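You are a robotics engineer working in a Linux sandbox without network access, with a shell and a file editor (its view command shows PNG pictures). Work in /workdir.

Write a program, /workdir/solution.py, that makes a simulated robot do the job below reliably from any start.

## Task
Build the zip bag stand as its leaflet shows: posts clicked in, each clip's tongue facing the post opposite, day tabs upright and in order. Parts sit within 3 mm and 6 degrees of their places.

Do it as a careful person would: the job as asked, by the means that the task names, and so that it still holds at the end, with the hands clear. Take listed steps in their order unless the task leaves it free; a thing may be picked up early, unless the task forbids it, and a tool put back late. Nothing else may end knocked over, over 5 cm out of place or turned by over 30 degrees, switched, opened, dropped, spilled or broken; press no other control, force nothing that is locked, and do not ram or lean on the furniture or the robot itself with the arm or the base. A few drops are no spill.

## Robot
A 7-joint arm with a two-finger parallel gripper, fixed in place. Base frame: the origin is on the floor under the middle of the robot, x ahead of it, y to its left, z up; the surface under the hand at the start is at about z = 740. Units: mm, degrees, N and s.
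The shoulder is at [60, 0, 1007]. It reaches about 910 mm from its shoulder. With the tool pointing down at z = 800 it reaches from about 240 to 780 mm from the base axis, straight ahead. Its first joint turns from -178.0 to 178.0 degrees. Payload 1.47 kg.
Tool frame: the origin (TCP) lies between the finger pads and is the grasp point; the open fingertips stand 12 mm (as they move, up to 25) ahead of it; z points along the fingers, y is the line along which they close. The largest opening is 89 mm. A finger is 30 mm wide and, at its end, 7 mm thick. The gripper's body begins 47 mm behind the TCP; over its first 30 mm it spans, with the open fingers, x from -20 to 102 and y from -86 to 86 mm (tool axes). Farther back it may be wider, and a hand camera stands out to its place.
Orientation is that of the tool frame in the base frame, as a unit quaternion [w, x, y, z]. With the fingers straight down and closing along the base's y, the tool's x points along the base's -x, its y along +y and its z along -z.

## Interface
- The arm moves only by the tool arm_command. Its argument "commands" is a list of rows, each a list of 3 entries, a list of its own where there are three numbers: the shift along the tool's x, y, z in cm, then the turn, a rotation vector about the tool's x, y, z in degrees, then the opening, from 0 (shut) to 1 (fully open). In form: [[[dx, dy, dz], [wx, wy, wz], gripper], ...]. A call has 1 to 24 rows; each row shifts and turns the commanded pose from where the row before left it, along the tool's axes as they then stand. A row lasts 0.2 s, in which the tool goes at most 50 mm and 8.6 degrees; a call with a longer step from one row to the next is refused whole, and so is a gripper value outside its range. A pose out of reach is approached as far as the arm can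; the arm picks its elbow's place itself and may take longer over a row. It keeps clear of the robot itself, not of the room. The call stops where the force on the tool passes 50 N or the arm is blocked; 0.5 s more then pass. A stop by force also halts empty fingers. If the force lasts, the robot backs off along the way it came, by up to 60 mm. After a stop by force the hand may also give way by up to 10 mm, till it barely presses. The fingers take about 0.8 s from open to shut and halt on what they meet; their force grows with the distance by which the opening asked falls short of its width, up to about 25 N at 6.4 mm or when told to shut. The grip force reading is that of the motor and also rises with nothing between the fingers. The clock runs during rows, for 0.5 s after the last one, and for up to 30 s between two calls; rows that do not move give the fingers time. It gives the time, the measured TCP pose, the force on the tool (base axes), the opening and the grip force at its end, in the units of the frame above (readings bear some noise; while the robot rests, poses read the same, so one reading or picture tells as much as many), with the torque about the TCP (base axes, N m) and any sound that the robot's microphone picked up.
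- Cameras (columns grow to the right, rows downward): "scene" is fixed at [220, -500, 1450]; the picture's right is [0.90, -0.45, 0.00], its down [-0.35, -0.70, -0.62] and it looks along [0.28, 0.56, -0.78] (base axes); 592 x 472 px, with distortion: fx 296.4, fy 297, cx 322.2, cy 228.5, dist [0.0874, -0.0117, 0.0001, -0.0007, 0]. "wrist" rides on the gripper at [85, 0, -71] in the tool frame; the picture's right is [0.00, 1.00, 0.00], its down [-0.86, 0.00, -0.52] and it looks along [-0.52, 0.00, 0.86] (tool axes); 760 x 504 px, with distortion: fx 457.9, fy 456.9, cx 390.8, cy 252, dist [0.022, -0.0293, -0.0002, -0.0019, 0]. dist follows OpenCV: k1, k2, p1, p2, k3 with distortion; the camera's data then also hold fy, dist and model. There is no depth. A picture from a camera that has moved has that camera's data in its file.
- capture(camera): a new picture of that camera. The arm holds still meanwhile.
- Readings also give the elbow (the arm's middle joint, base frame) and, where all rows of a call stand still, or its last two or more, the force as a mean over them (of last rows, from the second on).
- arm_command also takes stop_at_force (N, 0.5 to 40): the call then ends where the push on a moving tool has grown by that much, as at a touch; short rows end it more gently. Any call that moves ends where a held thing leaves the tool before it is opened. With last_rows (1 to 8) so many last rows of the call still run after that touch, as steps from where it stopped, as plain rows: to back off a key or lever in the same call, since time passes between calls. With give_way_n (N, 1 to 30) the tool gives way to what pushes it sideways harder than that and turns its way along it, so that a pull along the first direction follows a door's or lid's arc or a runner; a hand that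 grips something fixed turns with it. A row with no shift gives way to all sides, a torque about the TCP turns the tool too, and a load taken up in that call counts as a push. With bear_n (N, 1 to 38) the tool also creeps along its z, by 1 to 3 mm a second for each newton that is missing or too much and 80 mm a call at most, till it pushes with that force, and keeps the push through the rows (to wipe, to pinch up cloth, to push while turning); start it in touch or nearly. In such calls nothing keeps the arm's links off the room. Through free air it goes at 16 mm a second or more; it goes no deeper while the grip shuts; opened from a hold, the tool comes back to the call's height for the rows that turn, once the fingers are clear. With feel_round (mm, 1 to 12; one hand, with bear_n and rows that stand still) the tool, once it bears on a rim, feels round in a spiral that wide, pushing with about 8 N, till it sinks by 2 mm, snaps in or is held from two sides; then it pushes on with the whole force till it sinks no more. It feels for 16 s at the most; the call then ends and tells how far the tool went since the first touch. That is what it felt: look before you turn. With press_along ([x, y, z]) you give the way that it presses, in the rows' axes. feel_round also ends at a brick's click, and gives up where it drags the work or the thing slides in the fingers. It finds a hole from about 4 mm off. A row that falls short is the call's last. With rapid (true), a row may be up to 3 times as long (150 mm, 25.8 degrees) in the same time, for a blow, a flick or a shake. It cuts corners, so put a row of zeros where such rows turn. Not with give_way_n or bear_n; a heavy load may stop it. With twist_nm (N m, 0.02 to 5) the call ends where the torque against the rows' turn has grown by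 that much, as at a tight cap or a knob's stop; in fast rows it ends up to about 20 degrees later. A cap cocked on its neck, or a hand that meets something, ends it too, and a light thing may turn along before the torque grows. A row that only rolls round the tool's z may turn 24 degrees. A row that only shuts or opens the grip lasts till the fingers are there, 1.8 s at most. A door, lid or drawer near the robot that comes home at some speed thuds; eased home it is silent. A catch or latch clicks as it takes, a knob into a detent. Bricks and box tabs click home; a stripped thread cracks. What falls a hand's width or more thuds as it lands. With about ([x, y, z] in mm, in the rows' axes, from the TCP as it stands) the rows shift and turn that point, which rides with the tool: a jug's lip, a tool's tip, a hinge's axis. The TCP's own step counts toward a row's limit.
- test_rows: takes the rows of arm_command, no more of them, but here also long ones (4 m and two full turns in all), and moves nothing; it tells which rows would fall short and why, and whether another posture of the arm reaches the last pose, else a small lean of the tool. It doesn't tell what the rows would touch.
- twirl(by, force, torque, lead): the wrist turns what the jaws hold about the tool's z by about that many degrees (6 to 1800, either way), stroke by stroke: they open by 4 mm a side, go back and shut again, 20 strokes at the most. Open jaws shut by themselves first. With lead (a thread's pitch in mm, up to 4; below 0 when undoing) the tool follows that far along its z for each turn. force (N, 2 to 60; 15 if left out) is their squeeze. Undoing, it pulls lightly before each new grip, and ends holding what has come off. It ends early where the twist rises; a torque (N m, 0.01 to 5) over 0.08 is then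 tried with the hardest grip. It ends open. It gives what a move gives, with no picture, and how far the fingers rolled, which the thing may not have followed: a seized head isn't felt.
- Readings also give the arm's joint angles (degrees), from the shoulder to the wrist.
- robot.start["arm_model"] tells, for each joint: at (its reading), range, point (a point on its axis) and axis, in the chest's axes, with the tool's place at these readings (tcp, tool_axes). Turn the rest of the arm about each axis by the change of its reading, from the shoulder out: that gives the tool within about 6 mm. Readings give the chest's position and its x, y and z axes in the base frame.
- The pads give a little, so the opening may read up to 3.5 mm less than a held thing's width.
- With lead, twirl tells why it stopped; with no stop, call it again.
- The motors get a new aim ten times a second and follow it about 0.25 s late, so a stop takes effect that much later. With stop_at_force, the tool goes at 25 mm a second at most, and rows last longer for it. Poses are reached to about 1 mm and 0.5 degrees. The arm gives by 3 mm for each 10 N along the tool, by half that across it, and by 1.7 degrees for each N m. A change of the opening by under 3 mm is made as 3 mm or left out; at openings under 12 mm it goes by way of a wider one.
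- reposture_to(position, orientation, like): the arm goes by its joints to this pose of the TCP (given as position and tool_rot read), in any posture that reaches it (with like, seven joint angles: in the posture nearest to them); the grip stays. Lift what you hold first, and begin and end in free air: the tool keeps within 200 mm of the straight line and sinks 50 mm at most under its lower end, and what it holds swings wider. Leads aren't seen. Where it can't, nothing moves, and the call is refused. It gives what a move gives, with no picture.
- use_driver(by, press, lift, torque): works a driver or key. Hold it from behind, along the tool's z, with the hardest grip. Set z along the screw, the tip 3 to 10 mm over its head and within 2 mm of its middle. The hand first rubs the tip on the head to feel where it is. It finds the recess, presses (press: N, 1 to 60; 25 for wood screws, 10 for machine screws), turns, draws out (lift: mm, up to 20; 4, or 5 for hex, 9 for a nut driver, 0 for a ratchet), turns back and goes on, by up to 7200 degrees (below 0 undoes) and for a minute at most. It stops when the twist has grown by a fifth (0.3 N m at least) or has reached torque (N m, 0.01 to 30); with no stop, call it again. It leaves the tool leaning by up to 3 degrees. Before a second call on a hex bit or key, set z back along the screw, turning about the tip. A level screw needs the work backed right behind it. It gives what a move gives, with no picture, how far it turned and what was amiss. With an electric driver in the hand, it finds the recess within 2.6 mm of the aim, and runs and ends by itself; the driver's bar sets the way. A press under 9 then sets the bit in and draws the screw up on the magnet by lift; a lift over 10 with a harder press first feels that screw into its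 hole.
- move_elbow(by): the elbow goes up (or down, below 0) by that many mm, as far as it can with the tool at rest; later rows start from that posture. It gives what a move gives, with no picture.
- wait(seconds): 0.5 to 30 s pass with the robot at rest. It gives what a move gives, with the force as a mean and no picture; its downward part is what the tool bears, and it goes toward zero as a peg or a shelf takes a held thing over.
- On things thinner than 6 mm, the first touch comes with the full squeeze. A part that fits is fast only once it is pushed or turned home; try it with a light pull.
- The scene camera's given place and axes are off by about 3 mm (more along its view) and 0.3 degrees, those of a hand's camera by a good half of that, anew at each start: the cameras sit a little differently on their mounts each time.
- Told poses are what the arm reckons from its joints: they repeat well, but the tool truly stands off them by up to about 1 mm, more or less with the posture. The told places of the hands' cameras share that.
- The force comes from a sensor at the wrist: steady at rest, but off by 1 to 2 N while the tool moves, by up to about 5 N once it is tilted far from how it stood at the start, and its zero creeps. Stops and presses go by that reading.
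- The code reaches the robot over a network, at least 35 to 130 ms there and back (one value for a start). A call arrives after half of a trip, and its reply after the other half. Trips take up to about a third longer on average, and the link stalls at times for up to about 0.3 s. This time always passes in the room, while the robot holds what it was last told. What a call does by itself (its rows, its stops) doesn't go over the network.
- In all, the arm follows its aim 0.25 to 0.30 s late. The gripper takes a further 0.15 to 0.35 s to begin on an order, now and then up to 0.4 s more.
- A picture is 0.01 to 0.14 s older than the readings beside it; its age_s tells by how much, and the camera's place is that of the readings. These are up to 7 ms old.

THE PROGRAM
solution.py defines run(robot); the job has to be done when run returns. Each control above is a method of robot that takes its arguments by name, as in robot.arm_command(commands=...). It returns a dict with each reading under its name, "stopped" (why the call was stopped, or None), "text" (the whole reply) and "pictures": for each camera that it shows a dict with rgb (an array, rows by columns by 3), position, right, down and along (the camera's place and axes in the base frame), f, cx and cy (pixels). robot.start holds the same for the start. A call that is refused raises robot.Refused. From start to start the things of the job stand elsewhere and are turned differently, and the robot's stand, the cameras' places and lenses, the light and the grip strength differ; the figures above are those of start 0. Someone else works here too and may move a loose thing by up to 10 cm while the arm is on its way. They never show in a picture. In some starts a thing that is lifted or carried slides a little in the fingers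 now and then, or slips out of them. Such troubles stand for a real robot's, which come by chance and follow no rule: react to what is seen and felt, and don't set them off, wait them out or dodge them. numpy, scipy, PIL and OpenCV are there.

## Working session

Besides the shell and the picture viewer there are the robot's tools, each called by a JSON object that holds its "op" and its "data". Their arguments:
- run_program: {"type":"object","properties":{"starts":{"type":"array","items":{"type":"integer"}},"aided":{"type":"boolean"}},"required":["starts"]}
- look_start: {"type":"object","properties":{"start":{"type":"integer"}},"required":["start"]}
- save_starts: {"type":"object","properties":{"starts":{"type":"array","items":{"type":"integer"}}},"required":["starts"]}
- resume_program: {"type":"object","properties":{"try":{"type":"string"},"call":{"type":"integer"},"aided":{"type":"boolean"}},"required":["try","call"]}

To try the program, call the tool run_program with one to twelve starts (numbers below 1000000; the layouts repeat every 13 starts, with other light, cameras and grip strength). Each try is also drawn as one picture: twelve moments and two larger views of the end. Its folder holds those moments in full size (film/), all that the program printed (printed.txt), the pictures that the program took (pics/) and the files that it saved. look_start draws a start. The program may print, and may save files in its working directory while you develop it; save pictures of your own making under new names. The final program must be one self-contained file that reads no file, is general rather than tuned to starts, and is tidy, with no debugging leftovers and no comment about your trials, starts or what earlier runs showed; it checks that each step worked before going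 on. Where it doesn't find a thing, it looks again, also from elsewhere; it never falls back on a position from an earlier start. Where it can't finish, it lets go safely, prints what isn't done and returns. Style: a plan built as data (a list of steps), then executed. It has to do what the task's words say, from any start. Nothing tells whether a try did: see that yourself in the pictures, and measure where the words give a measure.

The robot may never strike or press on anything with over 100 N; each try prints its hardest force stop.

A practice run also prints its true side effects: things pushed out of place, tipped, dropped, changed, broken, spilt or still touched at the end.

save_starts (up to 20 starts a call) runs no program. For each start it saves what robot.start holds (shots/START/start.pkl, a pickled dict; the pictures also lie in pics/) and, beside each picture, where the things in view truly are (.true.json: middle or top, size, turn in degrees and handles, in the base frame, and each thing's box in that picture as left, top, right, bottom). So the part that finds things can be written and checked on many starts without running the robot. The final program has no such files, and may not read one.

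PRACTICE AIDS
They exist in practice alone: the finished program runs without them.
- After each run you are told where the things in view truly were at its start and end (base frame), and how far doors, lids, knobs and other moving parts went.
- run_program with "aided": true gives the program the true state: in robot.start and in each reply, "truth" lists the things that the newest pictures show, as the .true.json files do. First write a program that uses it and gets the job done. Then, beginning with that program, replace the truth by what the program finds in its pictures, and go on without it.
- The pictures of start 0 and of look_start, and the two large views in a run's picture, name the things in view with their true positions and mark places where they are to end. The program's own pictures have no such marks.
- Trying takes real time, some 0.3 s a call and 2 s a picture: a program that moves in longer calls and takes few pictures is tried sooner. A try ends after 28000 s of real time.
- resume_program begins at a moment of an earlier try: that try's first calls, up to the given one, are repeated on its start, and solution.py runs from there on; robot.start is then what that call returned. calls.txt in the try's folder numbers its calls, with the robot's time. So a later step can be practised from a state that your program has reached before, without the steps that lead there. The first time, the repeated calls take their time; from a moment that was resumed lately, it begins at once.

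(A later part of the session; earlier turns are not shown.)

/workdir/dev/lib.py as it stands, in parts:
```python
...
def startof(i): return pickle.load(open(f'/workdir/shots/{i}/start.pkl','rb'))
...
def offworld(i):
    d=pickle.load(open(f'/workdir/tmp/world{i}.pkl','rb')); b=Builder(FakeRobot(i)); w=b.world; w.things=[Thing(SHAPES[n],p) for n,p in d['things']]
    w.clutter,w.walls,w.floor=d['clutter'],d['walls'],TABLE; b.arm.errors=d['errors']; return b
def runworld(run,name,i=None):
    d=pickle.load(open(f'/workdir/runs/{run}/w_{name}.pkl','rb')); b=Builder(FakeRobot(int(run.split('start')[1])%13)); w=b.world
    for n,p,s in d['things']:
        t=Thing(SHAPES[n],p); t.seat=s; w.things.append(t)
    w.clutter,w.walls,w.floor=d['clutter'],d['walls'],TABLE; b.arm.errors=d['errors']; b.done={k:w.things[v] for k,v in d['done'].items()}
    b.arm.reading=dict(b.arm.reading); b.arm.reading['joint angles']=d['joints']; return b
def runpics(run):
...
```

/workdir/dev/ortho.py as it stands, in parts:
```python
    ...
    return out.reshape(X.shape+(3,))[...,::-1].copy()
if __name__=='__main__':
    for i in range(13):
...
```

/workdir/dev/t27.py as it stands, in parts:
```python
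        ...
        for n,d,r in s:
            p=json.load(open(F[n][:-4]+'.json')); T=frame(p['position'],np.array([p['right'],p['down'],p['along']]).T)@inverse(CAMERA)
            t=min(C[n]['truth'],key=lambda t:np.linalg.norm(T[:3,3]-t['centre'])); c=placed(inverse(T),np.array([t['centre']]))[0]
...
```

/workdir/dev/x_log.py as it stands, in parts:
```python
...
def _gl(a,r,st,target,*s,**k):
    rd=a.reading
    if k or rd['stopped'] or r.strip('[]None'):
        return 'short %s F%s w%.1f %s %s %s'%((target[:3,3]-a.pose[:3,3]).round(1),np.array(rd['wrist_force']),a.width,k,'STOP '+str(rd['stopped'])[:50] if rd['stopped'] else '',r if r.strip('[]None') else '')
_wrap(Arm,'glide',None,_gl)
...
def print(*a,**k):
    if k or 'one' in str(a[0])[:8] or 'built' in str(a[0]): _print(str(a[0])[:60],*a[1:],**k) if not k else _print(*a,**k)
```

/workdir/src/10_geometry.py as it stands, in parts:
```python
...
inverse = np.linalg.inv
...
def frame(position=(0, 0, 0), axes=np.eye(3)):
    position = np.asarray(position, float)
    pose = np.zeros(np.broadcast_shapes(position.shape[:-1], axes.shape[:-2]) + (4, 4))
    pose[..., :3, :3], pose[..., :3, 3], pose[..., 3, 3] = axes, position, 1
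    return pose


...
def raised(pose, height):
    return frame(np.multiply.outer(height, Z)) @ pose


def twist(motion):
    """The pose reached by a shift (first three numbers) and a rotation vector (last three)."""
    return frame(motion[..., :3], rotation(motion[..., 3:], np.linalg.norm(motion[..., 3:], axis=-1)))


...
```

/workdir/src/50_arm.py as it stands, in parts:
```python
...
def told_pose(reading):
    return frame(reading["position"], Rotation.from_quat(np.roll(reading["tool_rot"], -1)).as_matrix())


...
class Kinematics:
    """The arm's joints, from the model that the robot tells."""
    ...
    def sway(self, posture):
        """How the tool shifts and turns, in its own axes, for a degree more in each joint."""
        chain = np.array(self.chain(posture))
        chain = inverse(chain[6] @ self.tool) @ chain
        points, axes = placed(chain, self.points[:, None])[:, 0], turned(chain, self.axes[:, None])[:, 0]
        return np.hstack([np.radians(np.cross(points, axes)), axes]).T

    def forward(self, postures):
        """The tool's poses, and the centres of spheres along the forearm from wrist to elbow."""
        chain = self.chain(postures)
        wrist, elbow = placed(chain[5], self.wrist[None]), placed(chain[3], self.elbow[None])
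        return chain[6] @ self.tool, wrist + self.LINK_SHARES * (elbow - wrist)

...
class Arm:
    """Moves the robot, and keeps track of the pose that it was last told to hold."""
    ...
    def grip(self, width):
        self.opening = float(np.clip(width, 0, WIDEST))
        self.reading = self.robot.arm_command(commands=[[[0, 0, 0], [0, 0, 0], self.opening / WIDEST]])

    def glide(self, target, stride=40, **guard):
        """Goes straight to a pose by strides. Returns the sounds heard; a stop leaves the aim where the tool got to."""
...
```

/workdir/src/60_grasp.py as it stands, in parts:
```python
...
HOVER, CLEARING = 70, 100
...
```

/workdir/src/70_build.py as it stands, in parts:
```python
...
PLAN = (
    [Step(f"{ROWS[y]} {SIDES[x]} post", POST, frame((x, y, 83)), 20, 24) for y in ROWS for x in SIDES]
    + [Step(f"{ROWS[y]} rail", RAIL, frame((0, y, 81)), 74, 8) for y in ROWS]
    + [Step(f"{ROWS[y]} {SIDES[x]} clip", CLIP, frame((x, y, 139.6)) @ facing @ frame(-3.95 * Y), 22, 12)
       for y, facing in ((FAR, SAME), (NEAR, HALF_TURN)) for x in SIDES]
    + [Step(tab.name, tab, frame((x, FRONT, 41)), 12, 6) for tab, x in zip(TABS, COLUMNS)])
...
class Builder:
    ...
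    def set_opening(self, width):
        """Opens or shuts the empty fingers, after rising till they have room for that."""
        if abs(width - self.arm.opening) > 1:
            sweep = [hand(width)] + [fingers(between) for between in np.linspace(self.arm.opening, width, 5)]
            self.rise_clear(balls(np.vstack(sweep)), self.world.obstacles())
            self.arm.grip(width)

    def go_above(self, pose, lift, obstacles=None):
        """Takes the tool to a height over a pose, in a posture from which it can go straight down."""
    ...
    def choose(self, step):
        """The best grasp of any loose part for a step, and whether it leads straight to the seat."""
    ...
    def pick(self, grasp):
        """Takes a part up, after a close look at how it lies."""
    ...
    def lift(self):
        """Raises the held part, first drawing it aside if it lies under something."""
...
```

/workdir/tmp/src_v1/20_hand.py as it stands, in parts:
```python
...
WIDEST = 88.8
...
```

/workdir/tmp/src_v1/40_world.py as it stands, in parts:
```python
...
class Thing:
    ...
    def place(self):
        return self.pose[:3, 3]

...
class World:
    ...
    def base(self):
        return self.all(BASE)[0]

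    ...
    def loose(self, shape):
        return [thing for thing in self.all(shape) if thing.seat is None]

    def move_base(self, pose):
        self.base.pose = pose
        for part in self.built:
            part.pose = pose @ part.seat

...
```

```bash
cd /workdir; cp -r src tmp/src_v2
cat > dev/t26.py <<'EOF'
"""Offline kinematic run of the whole plan (no vision)."""
from lib import *
import resource
class Sim:
    class Refused(Exception): pass
    def __init__(s,i):
        s.start=startof(i); s.K=Kinematics(s.start); s.K.low[:]=[-175,-116,-175,20,-175,-95,-175]; s.K.high[:]=[175,118,175,181,175,178,175]
        s.q=np.array(s.start['joint angles']); s.T=told_pose(s.start); s.w=88.8; s.n=0; s.Q=[]; s.short=0
    def out(s):
        return {'position':s.T[:3,3],'tool_rot':np.roll(Rotation.from_matrix(s.T[:3,:3]).as_quat(),1),'joint angles':s.q,'width':s.w,'stopped':None,'wrist_force':[0,0,0]}
    def arm_command(s,commands,**k):
        for d,r,g in commands:
            s.T=s.T@twist(np.r_[np.array(d)*10,r]); s.w=g*WIDEST
        for _ in range(30):
            E=inverse(s.K.forward(s.q)[0])@s.T; e=np.r_[E[:3,3],Rotation.from_matrix(E[:3,:3]).as_rotvec(degrees=True)]
            if np.abs(e).max()<0.05: break
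            d=np.linalg.pinv(s.K.sway(s.q))@e; s.q=s.q+d*min(1,5/np.abs(d).max())
        if ((s.q<s.K.low)|(s.q>s.K.high)).any(): s.short+=1
        return s.out()
    def reposture_to(s,position,orientation,like):
        s.n+=1; s.q=np.array(like); s.Q.append(s.q); s.T=frame(position,Rotation.from_quat(np.roll(orientation,-1)).as_matrix()); return s.out()
def sim(i):
    b=offworld(i); r=Sim(i); e=b.arm.errors; b.arm=Arm(r); return b,r
if __name__=='__main__':
  for i in map(int,sys.argv[1:]):
    b,r=sim(i); w=b.world; arm=b.arm; t0=time.process_time(); out=[]
    for step in PLAN:
        for attempt in range(5):
            t1=time.process_time(); stage='choose'; n0=r.n
            try:
                g,direct=b.choose(step); tilt=lambda T:np.degrees(np.arccos(min(1,-T[2,2]))); g.thing.failed_grasps.append(g.pick); t2=time.process_time()
                stage='pick'; b.set_opening(g.opening); b.go_above(g.pick,HOVER); arm.glide(g.pick); arm.grip(g.width); qp=arm.joints
                b.held,b.grip,b.held_width=g.thing,inverse(g.hold),g.width; b.lift(); g.thing.failed_grasps.clear()
                stage='put'; put=g.goal@g.hold; b.go_above(put,CLEARING); arm.glide(put); qq=arm.joints; b.held=None; g.thing.pose=g.goal; arm.grip(g.width+10); arm.glide(raised(put,CLEARING))
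                if g.cost>5 or not direct or len(sys.argv)==2 or time.process_time()-t2>3: out.append('   %s %s at %s cost %.1f tilt %.0f/%.0f open %.0f/%.0f q %s %s jumps %d (%.1f+%.1fs)'%(step.what,'' if direct else 'RELAY',g.pick[:2,3].round(),g.cost,tilt(g.pick),tilt(put),g.opening,g.width,np.int32(qp[3:6]),np.int32(qq[3:6]),r.n-n0,t2-t1,time.process_time()-t2))
                if direct: g.thing.seat=step.seat; break
            except Setback as e:
                out.append(f'   {step.what} FAIL in {stage}: {e} {[t.place.round() for t in w.loose(step.shape)] if stage=="choose" else g.pick[:3,3].round()}')
                pickle.dump((arm.joints,g.pick if stage=='pick' else put,stage),open(f'/workdir/tmp/fail{i}.pkl','wb')) if stage!='choose' else 0
                b.held=None
                if stage=='choose': break
        if not any(t.seat is step.seat for t in w.things):
            t=(w.loose(step.shape) or [None])[0]
            if t: t.seat=step.seat; w.move_base(w.base.pose)
    Q=np.array(r.Q); print(i,'cpu %.0f jumps %d limit hits %d'%(time.process_time()-t0,r.n,r.short),'q4',np.int32([Q[:,3].min(),Q[:,3].max()]),'q6',np.int32([Q[:,5].min(),Q[:,5].max()])); print('\n'.join(out),flush=True)
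EOF
ls tmp/world*.pkl | wc -l; (python3 dev/t26.py 0 1 2 3 4 5 6 > tmp/o1.txt 2>&1 &  python3 dev/t26.py 7 8 9 10 11 12 > tmp/o2.txt 2>&1; wait); cat tmp/o1.txt tmp/o2.txt | cut -c1-170
```

```text
13
0 cpu 40 jumps 82 limit hits 0 q4 [ 35 156] q6 [-26 114]
   front middle post  at [553. 227.] cost 5.8 tilt 32/60 open 28/22 q [129   0   7] [144 139  29] jumps 5 (0.8+0.5s)
   front right post RELAY at [703. 153.] cost 0.6 tilt 3/2 open 36/22 q [73  0 55] [158   0  19] jumps 3 (1.6+0.3s)
   front right post  at [326.   0.] cost 5.1 tilt 17/75 open 36/22 q [157 151  -8] [139 131  64] jumps 4 (0.4+0.4s)
   WED tab FAIL in pick: there is no clear way [683.  95. 785.]
   WED tab FAIL in pick: there is no clear way [695.  95. 798.]
   WED tab FAIL in pick: there is no clear way [697.  95. 797.]
1 cpu 57 jumps 81 limit hits 0 q4 [ 40 156] q6 [-36 114]
   back right post RELAY at [506. 291.] cost 0.1 tilt 3/2 open 36/22 q [116  -1  33] [158  -3  25] jumps 3 (7.3+0.4s)
   front left post RELAY at [686. 264.] cost 0.2 tilt 12/13 open 36/22 q [ 79 -13  44] [145  -9  39] jumps 4 (5.7+0.5s)
   front middle post RELAY at [355.  -5.] cost 0.9 tilt 17/17 open 36/22 q [152 -16  41] [149 -12  42] jumps 2 (3.9+0.4s)
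   front right post  at [830. 261.] cost 8.0 tilt 32/60 open 76/22 q [39 16 42] [142 140  35] jumps 4 (2.2+0.5s)
2 cpu 57 jumps 68 limit hits 0 q4 [ 37 162] q6 [-43 102]
   front left post  at [832.  13.] cost 7.3 tilt 33/60 open 76/22 q [70  1 23] [145 146  34] jumps 4 (7.4+0.6s)
   front middle post RELAY at [607. 115.] cost 3.3 tilt 17/17 open 28/22 q [92 14 60] [159  44  23] jumps 3 (3.9+0.4s)
   front right clip  at [ 602. -568.] cost 6.6 tilt 17/15 open 42/27 q [ 39 -11  51] [62 10 82] jumps 3 (1.4+0.5s)
   TUE tab FAIL in pick: there is no clear way [770.  -4. 799.]
   TUE tab FAIL in pick: there is no clear way [758.  -4. 785.]
   TUE tab FAIL in pick: there is no clear way [772.  -4. 797.]
   TUE tab FAIL in pick: there is no clear way [770.  -4. 799.]
   TUE tab FAIL in pick: there is no clear way [758.  -4. 785.]
   WED tab FAIL in pick: there is no clear way [683.  -4. 786.]
   WED tab FAIL in pick: there is no clear way [694.  -4. 798.]
   WED tab FAIL in pick: there is no clear way [696.  -4. 797.]
3 cpu 52 jumps 62 limit hits 0 q4 [ 38 162] q6 [-33  91]
   front middle post RELAY at [788.  87.] cost 1.0 tilt 13/13 open 36/22 q [64 -1 44] [161 -31  26] jumps 2 (3.6+0.4s)
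   front right post FAIL in choose: no post can be taken [array([829., -36., 750.])]
   TUE tab FAIL in pick: there is no clear way [770.  -5. 798.]
   TUE tab FAIL in pick: there is no clear way [757.  -5. 785.]
   TUE tab FAIL in pick: there is no clear way [772.  -5. 797.]
   TUE tab FAIL in pick: there is no clear way [770.  -5. 798.]
   TUE tab FAIL in pick: there is no clear way [757.  -5. 785.]
   WED tab FAIL in pick: there is no clear way [694.  -5. 798.]
   WED tab FAIL in pick: there is no clear way [682.  -5. 785.]
   WED tab FAIL in pick: there is no clear way [696.  -5. 796.]
4 cpu 47 jumps 80 limit hits 0 q4 [ 36 164] q6 [-26  92]
   front middle post RELAY at [548. 203.] cost 0.8 tilt 13/13 open 36/22 q [124  -6  22] [160 -32  28] jumps 4 (3.5+0.5s)
   front right post RELAY at [730.  21.] cost 1.3 tilt 2/2 open 36/22 q [74 -1 52] [162   8  24] jumps 4 (1.7+0.5s)
   WED tab FAIL in pick: there is no clear way [695.  95. 798.]
   WED tab FAIL in pick: there is no clear way [683.  95. 784.]
   WED tab FAIL in pick: there is no clear way [697.  95. 796.]
5 cpu 55 jumps 83 limit hits 0 q4 [ 33 160] q6 [-43 106]
   front middle post  at [450. -93.] cost 5.4 tilt 17/75 open 28/22 q [128  -1  48] [139 132  61] jumps 4 (0.9+0.5s)
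   front right post RELAY at [444.  -1.] cost 1.4 tilt 13/13 open 28/22 q [152 -30  15] [146 -17  35] jumps 3 (1.8+0.5s)
   front middle clip  at [ 722. -428.] cost 7.9 tilt 33/30 open 44/27 q [43 16 47] [112 -38  47] jumps 4 (12.6+0.6s)
   front right clip RELAY at [ 755. -454.] cost 5.2 tilt 30/30 open 53/29 q [32 24 39] [111  17  65] jumps 3 (4.2+0.4s)
6 cpu 63 jumps 88 limit hits 0 q4 [ 46 157] q6 [-11  96]
   back middle post RELAY at [578. 194.] cost 0.7 tilt 13/13 open 36/22 q [97  8 55] [158  25  30] jumps 3 (9.1+0.5s)
   back right post RELAY at [500. 188.] cost 0.5 tilt 12/13 open 36/22 q [120   0  41] [158  25  30] jumps 4 (7.2+0.5s)
   front left post RELAY at [759. 163.] cost 1.4 tilt 18/17 open 36/22 q [67  0 45] [160 -41  29] jumps 3 (5.9+0.4s)
   front middle post  at [714.  29.] cost 6.6 tilt 17/75 open 28/22 q [98  0 24] [151 147  57] jumps 4 (0.8+0.5s)
   front right post RELAY at [899. 134.] cost 9.9 tilt 43/43 open 78/22 q [43 16 18] [150  51  53] jumps 4 (2.2+0.6s)
7 cpu 39 jumps 73 limit hits 0 q4 [ 39 157] q6 [-36 104]
   front right post RELAY at [774. 124.] cost 2.5 tilt 3/2 open 28/22 q [43  2 65] [160  -6  23] jumps 4 (1.6+0.4s)
8 cpu 39 jumps 72 limit hits 0 q4 [ 40 156] q6 [-8 91]
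   front left post  at [618. 188.] cost 6.1 tilt 30/60 open 28/22 q [70 21 78] [151 157  43] jumps 4 (1.2+0.4s)
   front right post  at [724. 176.] cost 5.3 tilt 18/75 open 36/22 q [69 -8 53] [138 132  67] jumps 3 (0.4+0.5s)
   front middle clip FAIL in pick: there is no clear way [ 681. -357.  766.]
9 cpu 39 jumps 78 limit hits 0 q4 [ 42 156] q6 [-22  94]
   front right post  at [706.  39.] cost 7.8 tilt 30/60 open 36/22 q [ 55 -11  76] [134 121  40] jumps 5 (2.1+0.5s)
10 cpu 66 jumps 86 limit hits 0 q4 [ 47 164] q6 [-39 101]
   front left post RELAY at [552. 212.] cost -0.4 tilt 3/2 open 36/22 q [111   0  40] [154  -3  21] jumps 4 (5.5+0.5s)
   front middle post RELAY at [821. 208.] cost 1.0 tilt 28/28 open 36/22 q [56 -1 33] [135 -24  52] jumps 4 (3.5+0.4s)
   front right post RELAY at [839. 107.] cost 1.5 tilt 28/28 open 36/22 q [46  1 44] [135 -25  52] jumps 5 (1.5+0.5s)
   back left clip FAIL in pick: there is no clear way [ 477. -177.  770.]
   back left clip FAIL in pick: there is no clear way [ 477. -181.  767.]
   front right clip RELAY at [ 729. -471.] cost 1.2 tilt 30/30 open 43/29 q [ 45 -40  35] [132 -10  60] jumps 4 (3.8+0.5s)
   WED tab FAIL in pick: there is no clear way [677.  96. 798.]
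   WED tab FAIL in pick: there is no clear way [666.  95. 785.]
   WED tab FAIL in pick: there is no clear way [679.  96. 797.]
11 cpu 47 jumps 80 limit hits 0 q4 [ 34 166] q6 [-30 109]
   front left post RELAY at [643. 203.] cost 1.7 tilt 3/2 open 28/22 q [93 -2 44] [141  -1  25] jumps 3 (6.5+0.4s)
   front middle post  at [678. 180.] cost 6.8 tilt 30/60 open 28/22 q [111   5   4] [146 153  31] jumps 4 (0.7+0.5s)
   front right post  at [854. 231.] cost 10.8 tilt 47/45 open 76/22 q [42 -2 32] [ 121 -149   -4] jumps 6 (1.9+0.8s)
12 cpu 42 jumps 74 limit hits 0 q4 [ 46 161] q6 [-21  99]
   front middle post RELAY at [709.   1.] cost 0.5 tilt 3/2 open 36/22 q [78 -3 52] [164 -10  19] jumps 5 (4.3+0.6s)
   front middle post  at [338. 120.] cost 5.7 tilt 32/60 open 36/22 q [ 163 -133   10] [152 155  45] jumps 4 (1.6+0.4s)
   front right post  at [652. 275.] cost 5.8 tilt 17/75 open 28/22 q [77 15 54] [148 145  60] jumps 4 (0.4+0.4s)
```

```bash
cd /workdir; wc -l src/*; cat src/10_geometry* src/20_hand*
```

```text
  211 src/10_geometry.py
   39 src/20_hand.py
  324 src/30_vision.py
  193 src/40_world.py
  283 src/50_arm.py
  124 src/60_grasp.py
  444 src/70_build.py
 1618 total
"""Builds the zip bag stand as its leaflet shows.

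The hand camera surveys the table. The kit's parts are found by fitting their shapes to the
pictures' edges, and all else becomes a cloud of obstacle points. Each step of PLAN is then
done by picking a part, seating it under force guard and checking it in a new picture.
Lengths are in mm, angles in degrees, forces in N, and poses are 4 x 4 matrices.
"""
import itertools
from collections import Counter, namedtuple

import cv2
import numpy as np
from scipy import ndimage
from scipy.sparse import csgraph
from scipy.spatial import cKDTree
from scipy.spatial.transform import Rotation

TABLE = 740.0
X, Y, Z = np.eye(3)
SAME = np.eye(4)
inverse = np.linalg.inv


# ---------------------------------------------------------------- geometry

def unit(vectors):
    return vectors / np.maximum(np.linalg.norm(vectors, axis=-1, keepdims=True), 1e-9)


def dot(a, b):
    return (a * b).sum(-1)


def frame(position=(0, 0, 0), axes=np.eye(3)):
    position = np.asarray(position, float)
    pose = np.zeros(np.broadcast_shapes(position.shape[:-1], axes.shape[:-2]) + (4, 4))
    pose[..., :3, :3], pose[..., :3, 3], pose[..., 3, 3] = axes, position, 1
    return pose


def rotation(axis, degrees):
    cross = np.cross(np.eye(3), unit(np.asarray(axis, float))[..., None, :])
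    angle = np.radians(degrees)[..., None, None]
    return np.eye(3) + np.sin(angle) * cross + (1 - np.cos(angle)) * (cross @ cross)


def spin(axis, degrees):
    return frame(axes=rotation(axis, degrees))


def raised(pose, height):
    return frame(np.multiply.outer(height, Z)) @ pose


def twist(motion):
    """The pose reached by a shift (first three numbers) and a rotation vector (last three)."""
    return frame(motion[..., :3], rotation(motion[..., 3:], np.linalg.norm(motion[..., 3:], axis=-1)))


def moved(pose, motion, axes=np.eye(3)):
    """The pose shifted along the given axes and turned about them at its own origin."""
    pivot = frame(pose[:3, 3], axes)
    return pivot @ twist(motion) @ inverse(pivot) @ pose


def turned(pose, vectors):
    return vectors @ np.swapaxes(pose[..., :3, :3], -1, -2)


def placed(pose, points):
    return turned(pose, points) + pose[..., None, :3, 3]


def apart(a, b):
    """The distance and the angle between poses."""
    cosine = ((a[..., :3, :3] * b[..., :3, :3]).sum((-1, -2)) - 1) / 2
    return np.linalg.norm(a[..., :3, 3] - b[..., :3, 3], axis=-1), np.degrees(np.arccos(np.clip(cosine, -1, 1)))


def grid(*axes):
    return np.array(list(itertools.product(*axes)), float)


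def spaced(low, high, step):
    """The middles of equal pieces of a span, each about one step long."""
    count = max(1, round((high - low) / step))
    return low + (np.arange(count) + 0.5) * (high - low) / count


# ---------------------------------------------------------------- shapes

FACES = np.array([[0, 1, 3, 2], [4, 6, 7, 5], [0, 4, 5, 1], [2, 3, 7, 6], [0, 2, 6, 4], [1, 5, 7, 3]])
NO_SOLIDS = np.zeros((0, 8, 3))


def block(x, y, z, at=(0, 0, 0), foot=None):
    """A box's corners. A span is a width or (low, high); foot is its width in x at the bottom."""
    corners = grid(*[(-span / 2, span / 2) if np.isscalar(span) else span for span in (x, y, z)])
    if foot:
        corners[::2, 0] = np.sign(corners[::2, 0]) * foot / 2
    return corners + at


def planes(solids):
    """The outward normals and the offsets of the blocks' faces."""
    faces = solids[:, FACES]
    normals = unit(np.cross(faces[:, :, 2] - faces[:, :, 0], faces[:, :, 3] - faces[:, :, 1]))
    return normals, dot(normals, faces[:, :, 0])


def outside(points, solids):
    """How far points lie outside the nearest block; below zero they are inside."""
    normals, offsets = planes(solids)
    heights = points.reshape(-1, 3) @ normals.reshape(-1, 3).T - offsets.ravel()
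    return heights.reshape(points.shape[:-1] + offsets.shape).max(-1).min(-1, initial=1e3)


def hidden(eye, points, solids):
    """Which points the blocks hide from the eye."""
    normals, offsets = planes(solids)
    rate = ((points - eye) @ normals.reshape(-1, 3).T).reshape((len(points),) + offsets.shape) + 1e-9
    along = (offsets - 0.1 - normals @ eye) / rate
    enter, leave = np.where(rate < 0, along, 0).max(-1), np.where(rate > 0, along, 1).min(-1)
    return (enter < leave).any(-1)


def surface(solids, step):
    """Points spread over the blocks' outer faces, and their normals."""
    points, normals = [], []
    for face, normal in zip(solids[:, FACES].reshape(-1, 4, 3), planes(solids)[0].reshape(-1, 3)):
        u, v = grid(*[np.linspace(0, 1, 2 + int(np.linalg.norm(face[k] - face[0]) / step)) for k in (1, 3)]).T
        points.append(np.stack([(1 - u) * (1 - v), u * (1 - v), u * v, (1 - u) * v], 1) @ face)
        normals.append(np.tile(normal, (len(u), 1)))
    points, normals = np.vstack(points), np.vstack(normals)
    free = outside(points + 0.2 * normals, solids) > 0
    return points[free], normals[free]


class Shape:
    """A thing made of blocks, with its edges and colours as the camera should find them.

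    holes are cut out of the solids, and the faces inside the dark blocks are darker than the rest.
    twins are the turns that leave the thing as it is, doubles those that leave it nearly so.
    rests are the turns in which it can lie on a level top; widths are its grip widths by axis.
    """

    def __init__(self, name, tint, solids, holes=NO_SOLIDS, dark=NO_SOLIDS, twins=(), doubles=(), rests=(), widths=None):
        self.name, self.tint, self.widths = name, tint, widths
        self.solids, self.holes, self.dark = np.array(solids), np.array(holes), np.array(dark)
        self.twins, self.doubles = np.array([SAME, *twins]), np.array([SAME, *doubles])
        self.corners = self.solids.reshape(-1, 3)
        self.radius = np.linalg.norm(self.corners, axis=1).max()
        self.rests = [raised(rest, -placed(rest, self.corners)[:, 2].min()) for rest in rests or [SAME]]
        self.skin = surface(self.solids, 3)[0]
        self.trace_edges()
        points, normals = surface(self.solids, max(3, self.radius / 25))
        inner = cKDTree(self.edges).query(points)[0] > 1.9
        self.patches, self.patch_normals = points[inner], normals[inner]
        self.patch_dark = outside(self.patches, np.vstack([self.holes, self.dark])) < 0.1

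    def filled(self, points):
        return (outside(points, self.solids) < 0) & (outside(points, self.holes) > 0)

    def trace_edges(self):
        """Samples the outer creases, the rims of holes and the borders of dark blocks."""
        samples = []
        blocks = np.vstack([self.solids, self.holes])
        for index, (corners, normals) in enumerate(zip(blocks, planes(blocks)[0])):
            for a, b in itertools.combinations(range(6), 2):
                if a // 2 != b // 2:
                    start, end = corners[np.intersect1d(FACES[a], FACES[b])]
                    length = np.linalg.norm(end - start)
                    samples += [(start + s * unit(end - start), unit(end - start), normals[a], normals[b],
                                 np.full(3, index >= len(self.solids)))
                                for s in spaced(0, length, max(3, length / 20, self.radius / 40))]
        points, tangents, first, second, rim = np.array(samples).transpose(1, 0, 2)
        around = points[:, None] + 0.2 * grid((-1, 1), (-1, 1)) @ np.stack([first, second], 1)
        filled = self.filled(around)
        count, dark = filled.sum(1), (filled & (outside(around, self.dark) < 0)).sum(1)
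        border = (count == 2) & (dark == 1) & (outside(around[:, 0], self.dark) < 0)
        keep = (count == 1) | border
        self.edges, self.tangents = points[keep], tangents[keep]
        self.sides, self.marked = np.stack([first, second], 1)[keep], (border | (rim[:, 0] > 0))[keep]


HALF_TURN = spin(Z, 180)
COLUMNS = (-115, 0, 115)
FAR, NEAR, FRONT = 60, -36, -68
SOCKETS, SLOTS = grid(COLUMNS, (FAR, NEAR), [0]), grid(COLUMNS, [FRONT], [0])
RINGS, RACK_SOCKETS, HOLDER_SLOTS = grid(COLUMNS, [0], [0]), grid((-29, 29), (-52, 0, 52), [0]), grid([0], (-38, 0, 38), [0])
MOUNTS = [block(31.8, 21.8, (18, 38), at) for at in SOCKETS] + [block(53.4, 11.8, (18, 30), at) for at in SLOTS]
POST_FOOT = block(22, 12, (-65, -45))

BASE = Shape("base", "wood", [block(340, 160, (0, 18))] + MOUNTS, dark=MOUNTS, doubles=[HALF_TURN])
RACK = Shape("post rack", "grey", [block(100, 136, (0, 8))] + [block(30, 20, (8, 30), at) for at in RACK_SOCKETS],
             holes=[block(24, 14, (8, 30), at) for at in RACK_SOCKETS], twins=[HALF_TURN])
HOLDER = Shape("tab holder", "grey", [block(64, 104, (0, 6))] + [block(53, 11, (6, 20), at) for at in HOLDER_SLOTS],
               twins=[HALF_TURN])
POST = Shape("post", "white", [POST_FOOT, block(22, 12, (-45, 65)), block(30, 18, (-15, -9))], dark=[POST_FOOT],
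             twins=[HALF_TURN], doubles=[spin(Y, 180)], rests=[spin(X, 92.3), SAME, spin(Y, 93.1)], widths={0: 22, 1: 12})
RAIL = Shape("rail", "grey", [block(33.6, 23.6, 14, at) for at in RINGS] + [block(81.4, 14, 14, (x, 0, 0)) for x in (-57.5, 57.5)],
             holes=[block(24.6, 14.6, 14, at) for at in RINGS], twins=[HALF_TURN, spin(X, 180), spin(Y, 180)],
             rests=[SAME, spin(X, 90)], widths={1: 14, 2: 14})
CLIP = Shape("clip", "green", [block(28.7, 26.6, (9.5, 13.5)), block(28.7, (-5.4, 13.3), (-13.5, 9.5)),
                               block(28, (-13.3, -8.4), (-11.5, 9.5), foot=16.5)],
             holes=[block(23.5, 13.5, (-13.5, 9.5), (0, 3.95, 0))],
             doubles=[frame(axes=axes) for axes in Rotation.create_group("O").as_matrix() if np.trace(axes) < 2.9],
             rests=[SAME, spin(X, 180), spin(X, 90), spin(X, -90), spin(Y, 90), spin(Y, -90)], widths={0: 28.7, 1: 26.6})
TABS = MON, TUE, WED = [
    Shape(f"{day} tab", tint, [block(45, 4, 46)], twins=[HALF_TURN], rests=[SAME, spin(X, -90)], widths={0: 45, 1: 4})
    for day, tint in (("MON", "yellow"), ("TUE", "red"), ("WED", "blue"))]


# ---------------------------------------------------------------- the hand

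WIDEST = 88.8
CAMERA = frame((85, 0, -71), np.array([[0, 1, 0], [-0.8566, 0, -0.5161], [-0.5161, 0, 0.8566]]).T)


def fingertip(width):
    """How far the fingertips stand ahead of the TCP at an opening."""
    return np.sqrt(55 ** 2 - (width / 2 - 9) ** 2) - 30


def fingers(width):
    """The fingers and their links as blocks in the tool frame."""
    sections = [(30, 0, 7, -18, 0), (30, 0, 12.3, -41, -18), (34, 1, 21, -55, -39), (34, 1, 36, -72, -52)]
    return np.array([block(across, sorted(side * (width / 2 + np.array([inner, outer]))), fingertip(width) + np.array([back, front]))
                     for across, inner, outer, back, front in sections for side in (-1, 1)])


def hand(width):
    """The fingers, the gripper's body, its plug, the wrist and the camera with its stalk."""
    body = [block(40, max(100, width + 76), (-100, -47)), block(76, 104, (-153, -77)), block((-66, -34), 50, (-140, -86)),
            block(90, 90, (-295, -150)), block((30, 100), 18, (-118, -80)), placed(CAMERA, block(28, 28, (-28, 0)))]
    return np.vstack([fingers(width), body])


def balls(solids, largest=np.inf):
    """Spheres that fill the blocks: their centres and radii."""
    centres, radii = [], []
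    for corners in solids:
        spans = corners[[4, 2, 1]] - corners[0]
        lengths = np.linalg.norm(spans, axis=1)
        radius = min(lengths.min() / 2, largest)
        steps = grid(*[np.linspace(radius, length - radius, 1 + int(np.ceil((length - 2.1 * radius) / (1.3 * radius))))
                       for length in lengths])
        centres.append(corners[0] + steps @ unit(spans))
        radii.append(np.full(len(steps), 1.12 * radius))
    return np.vstack(centres), np.concatenate(radii)
```

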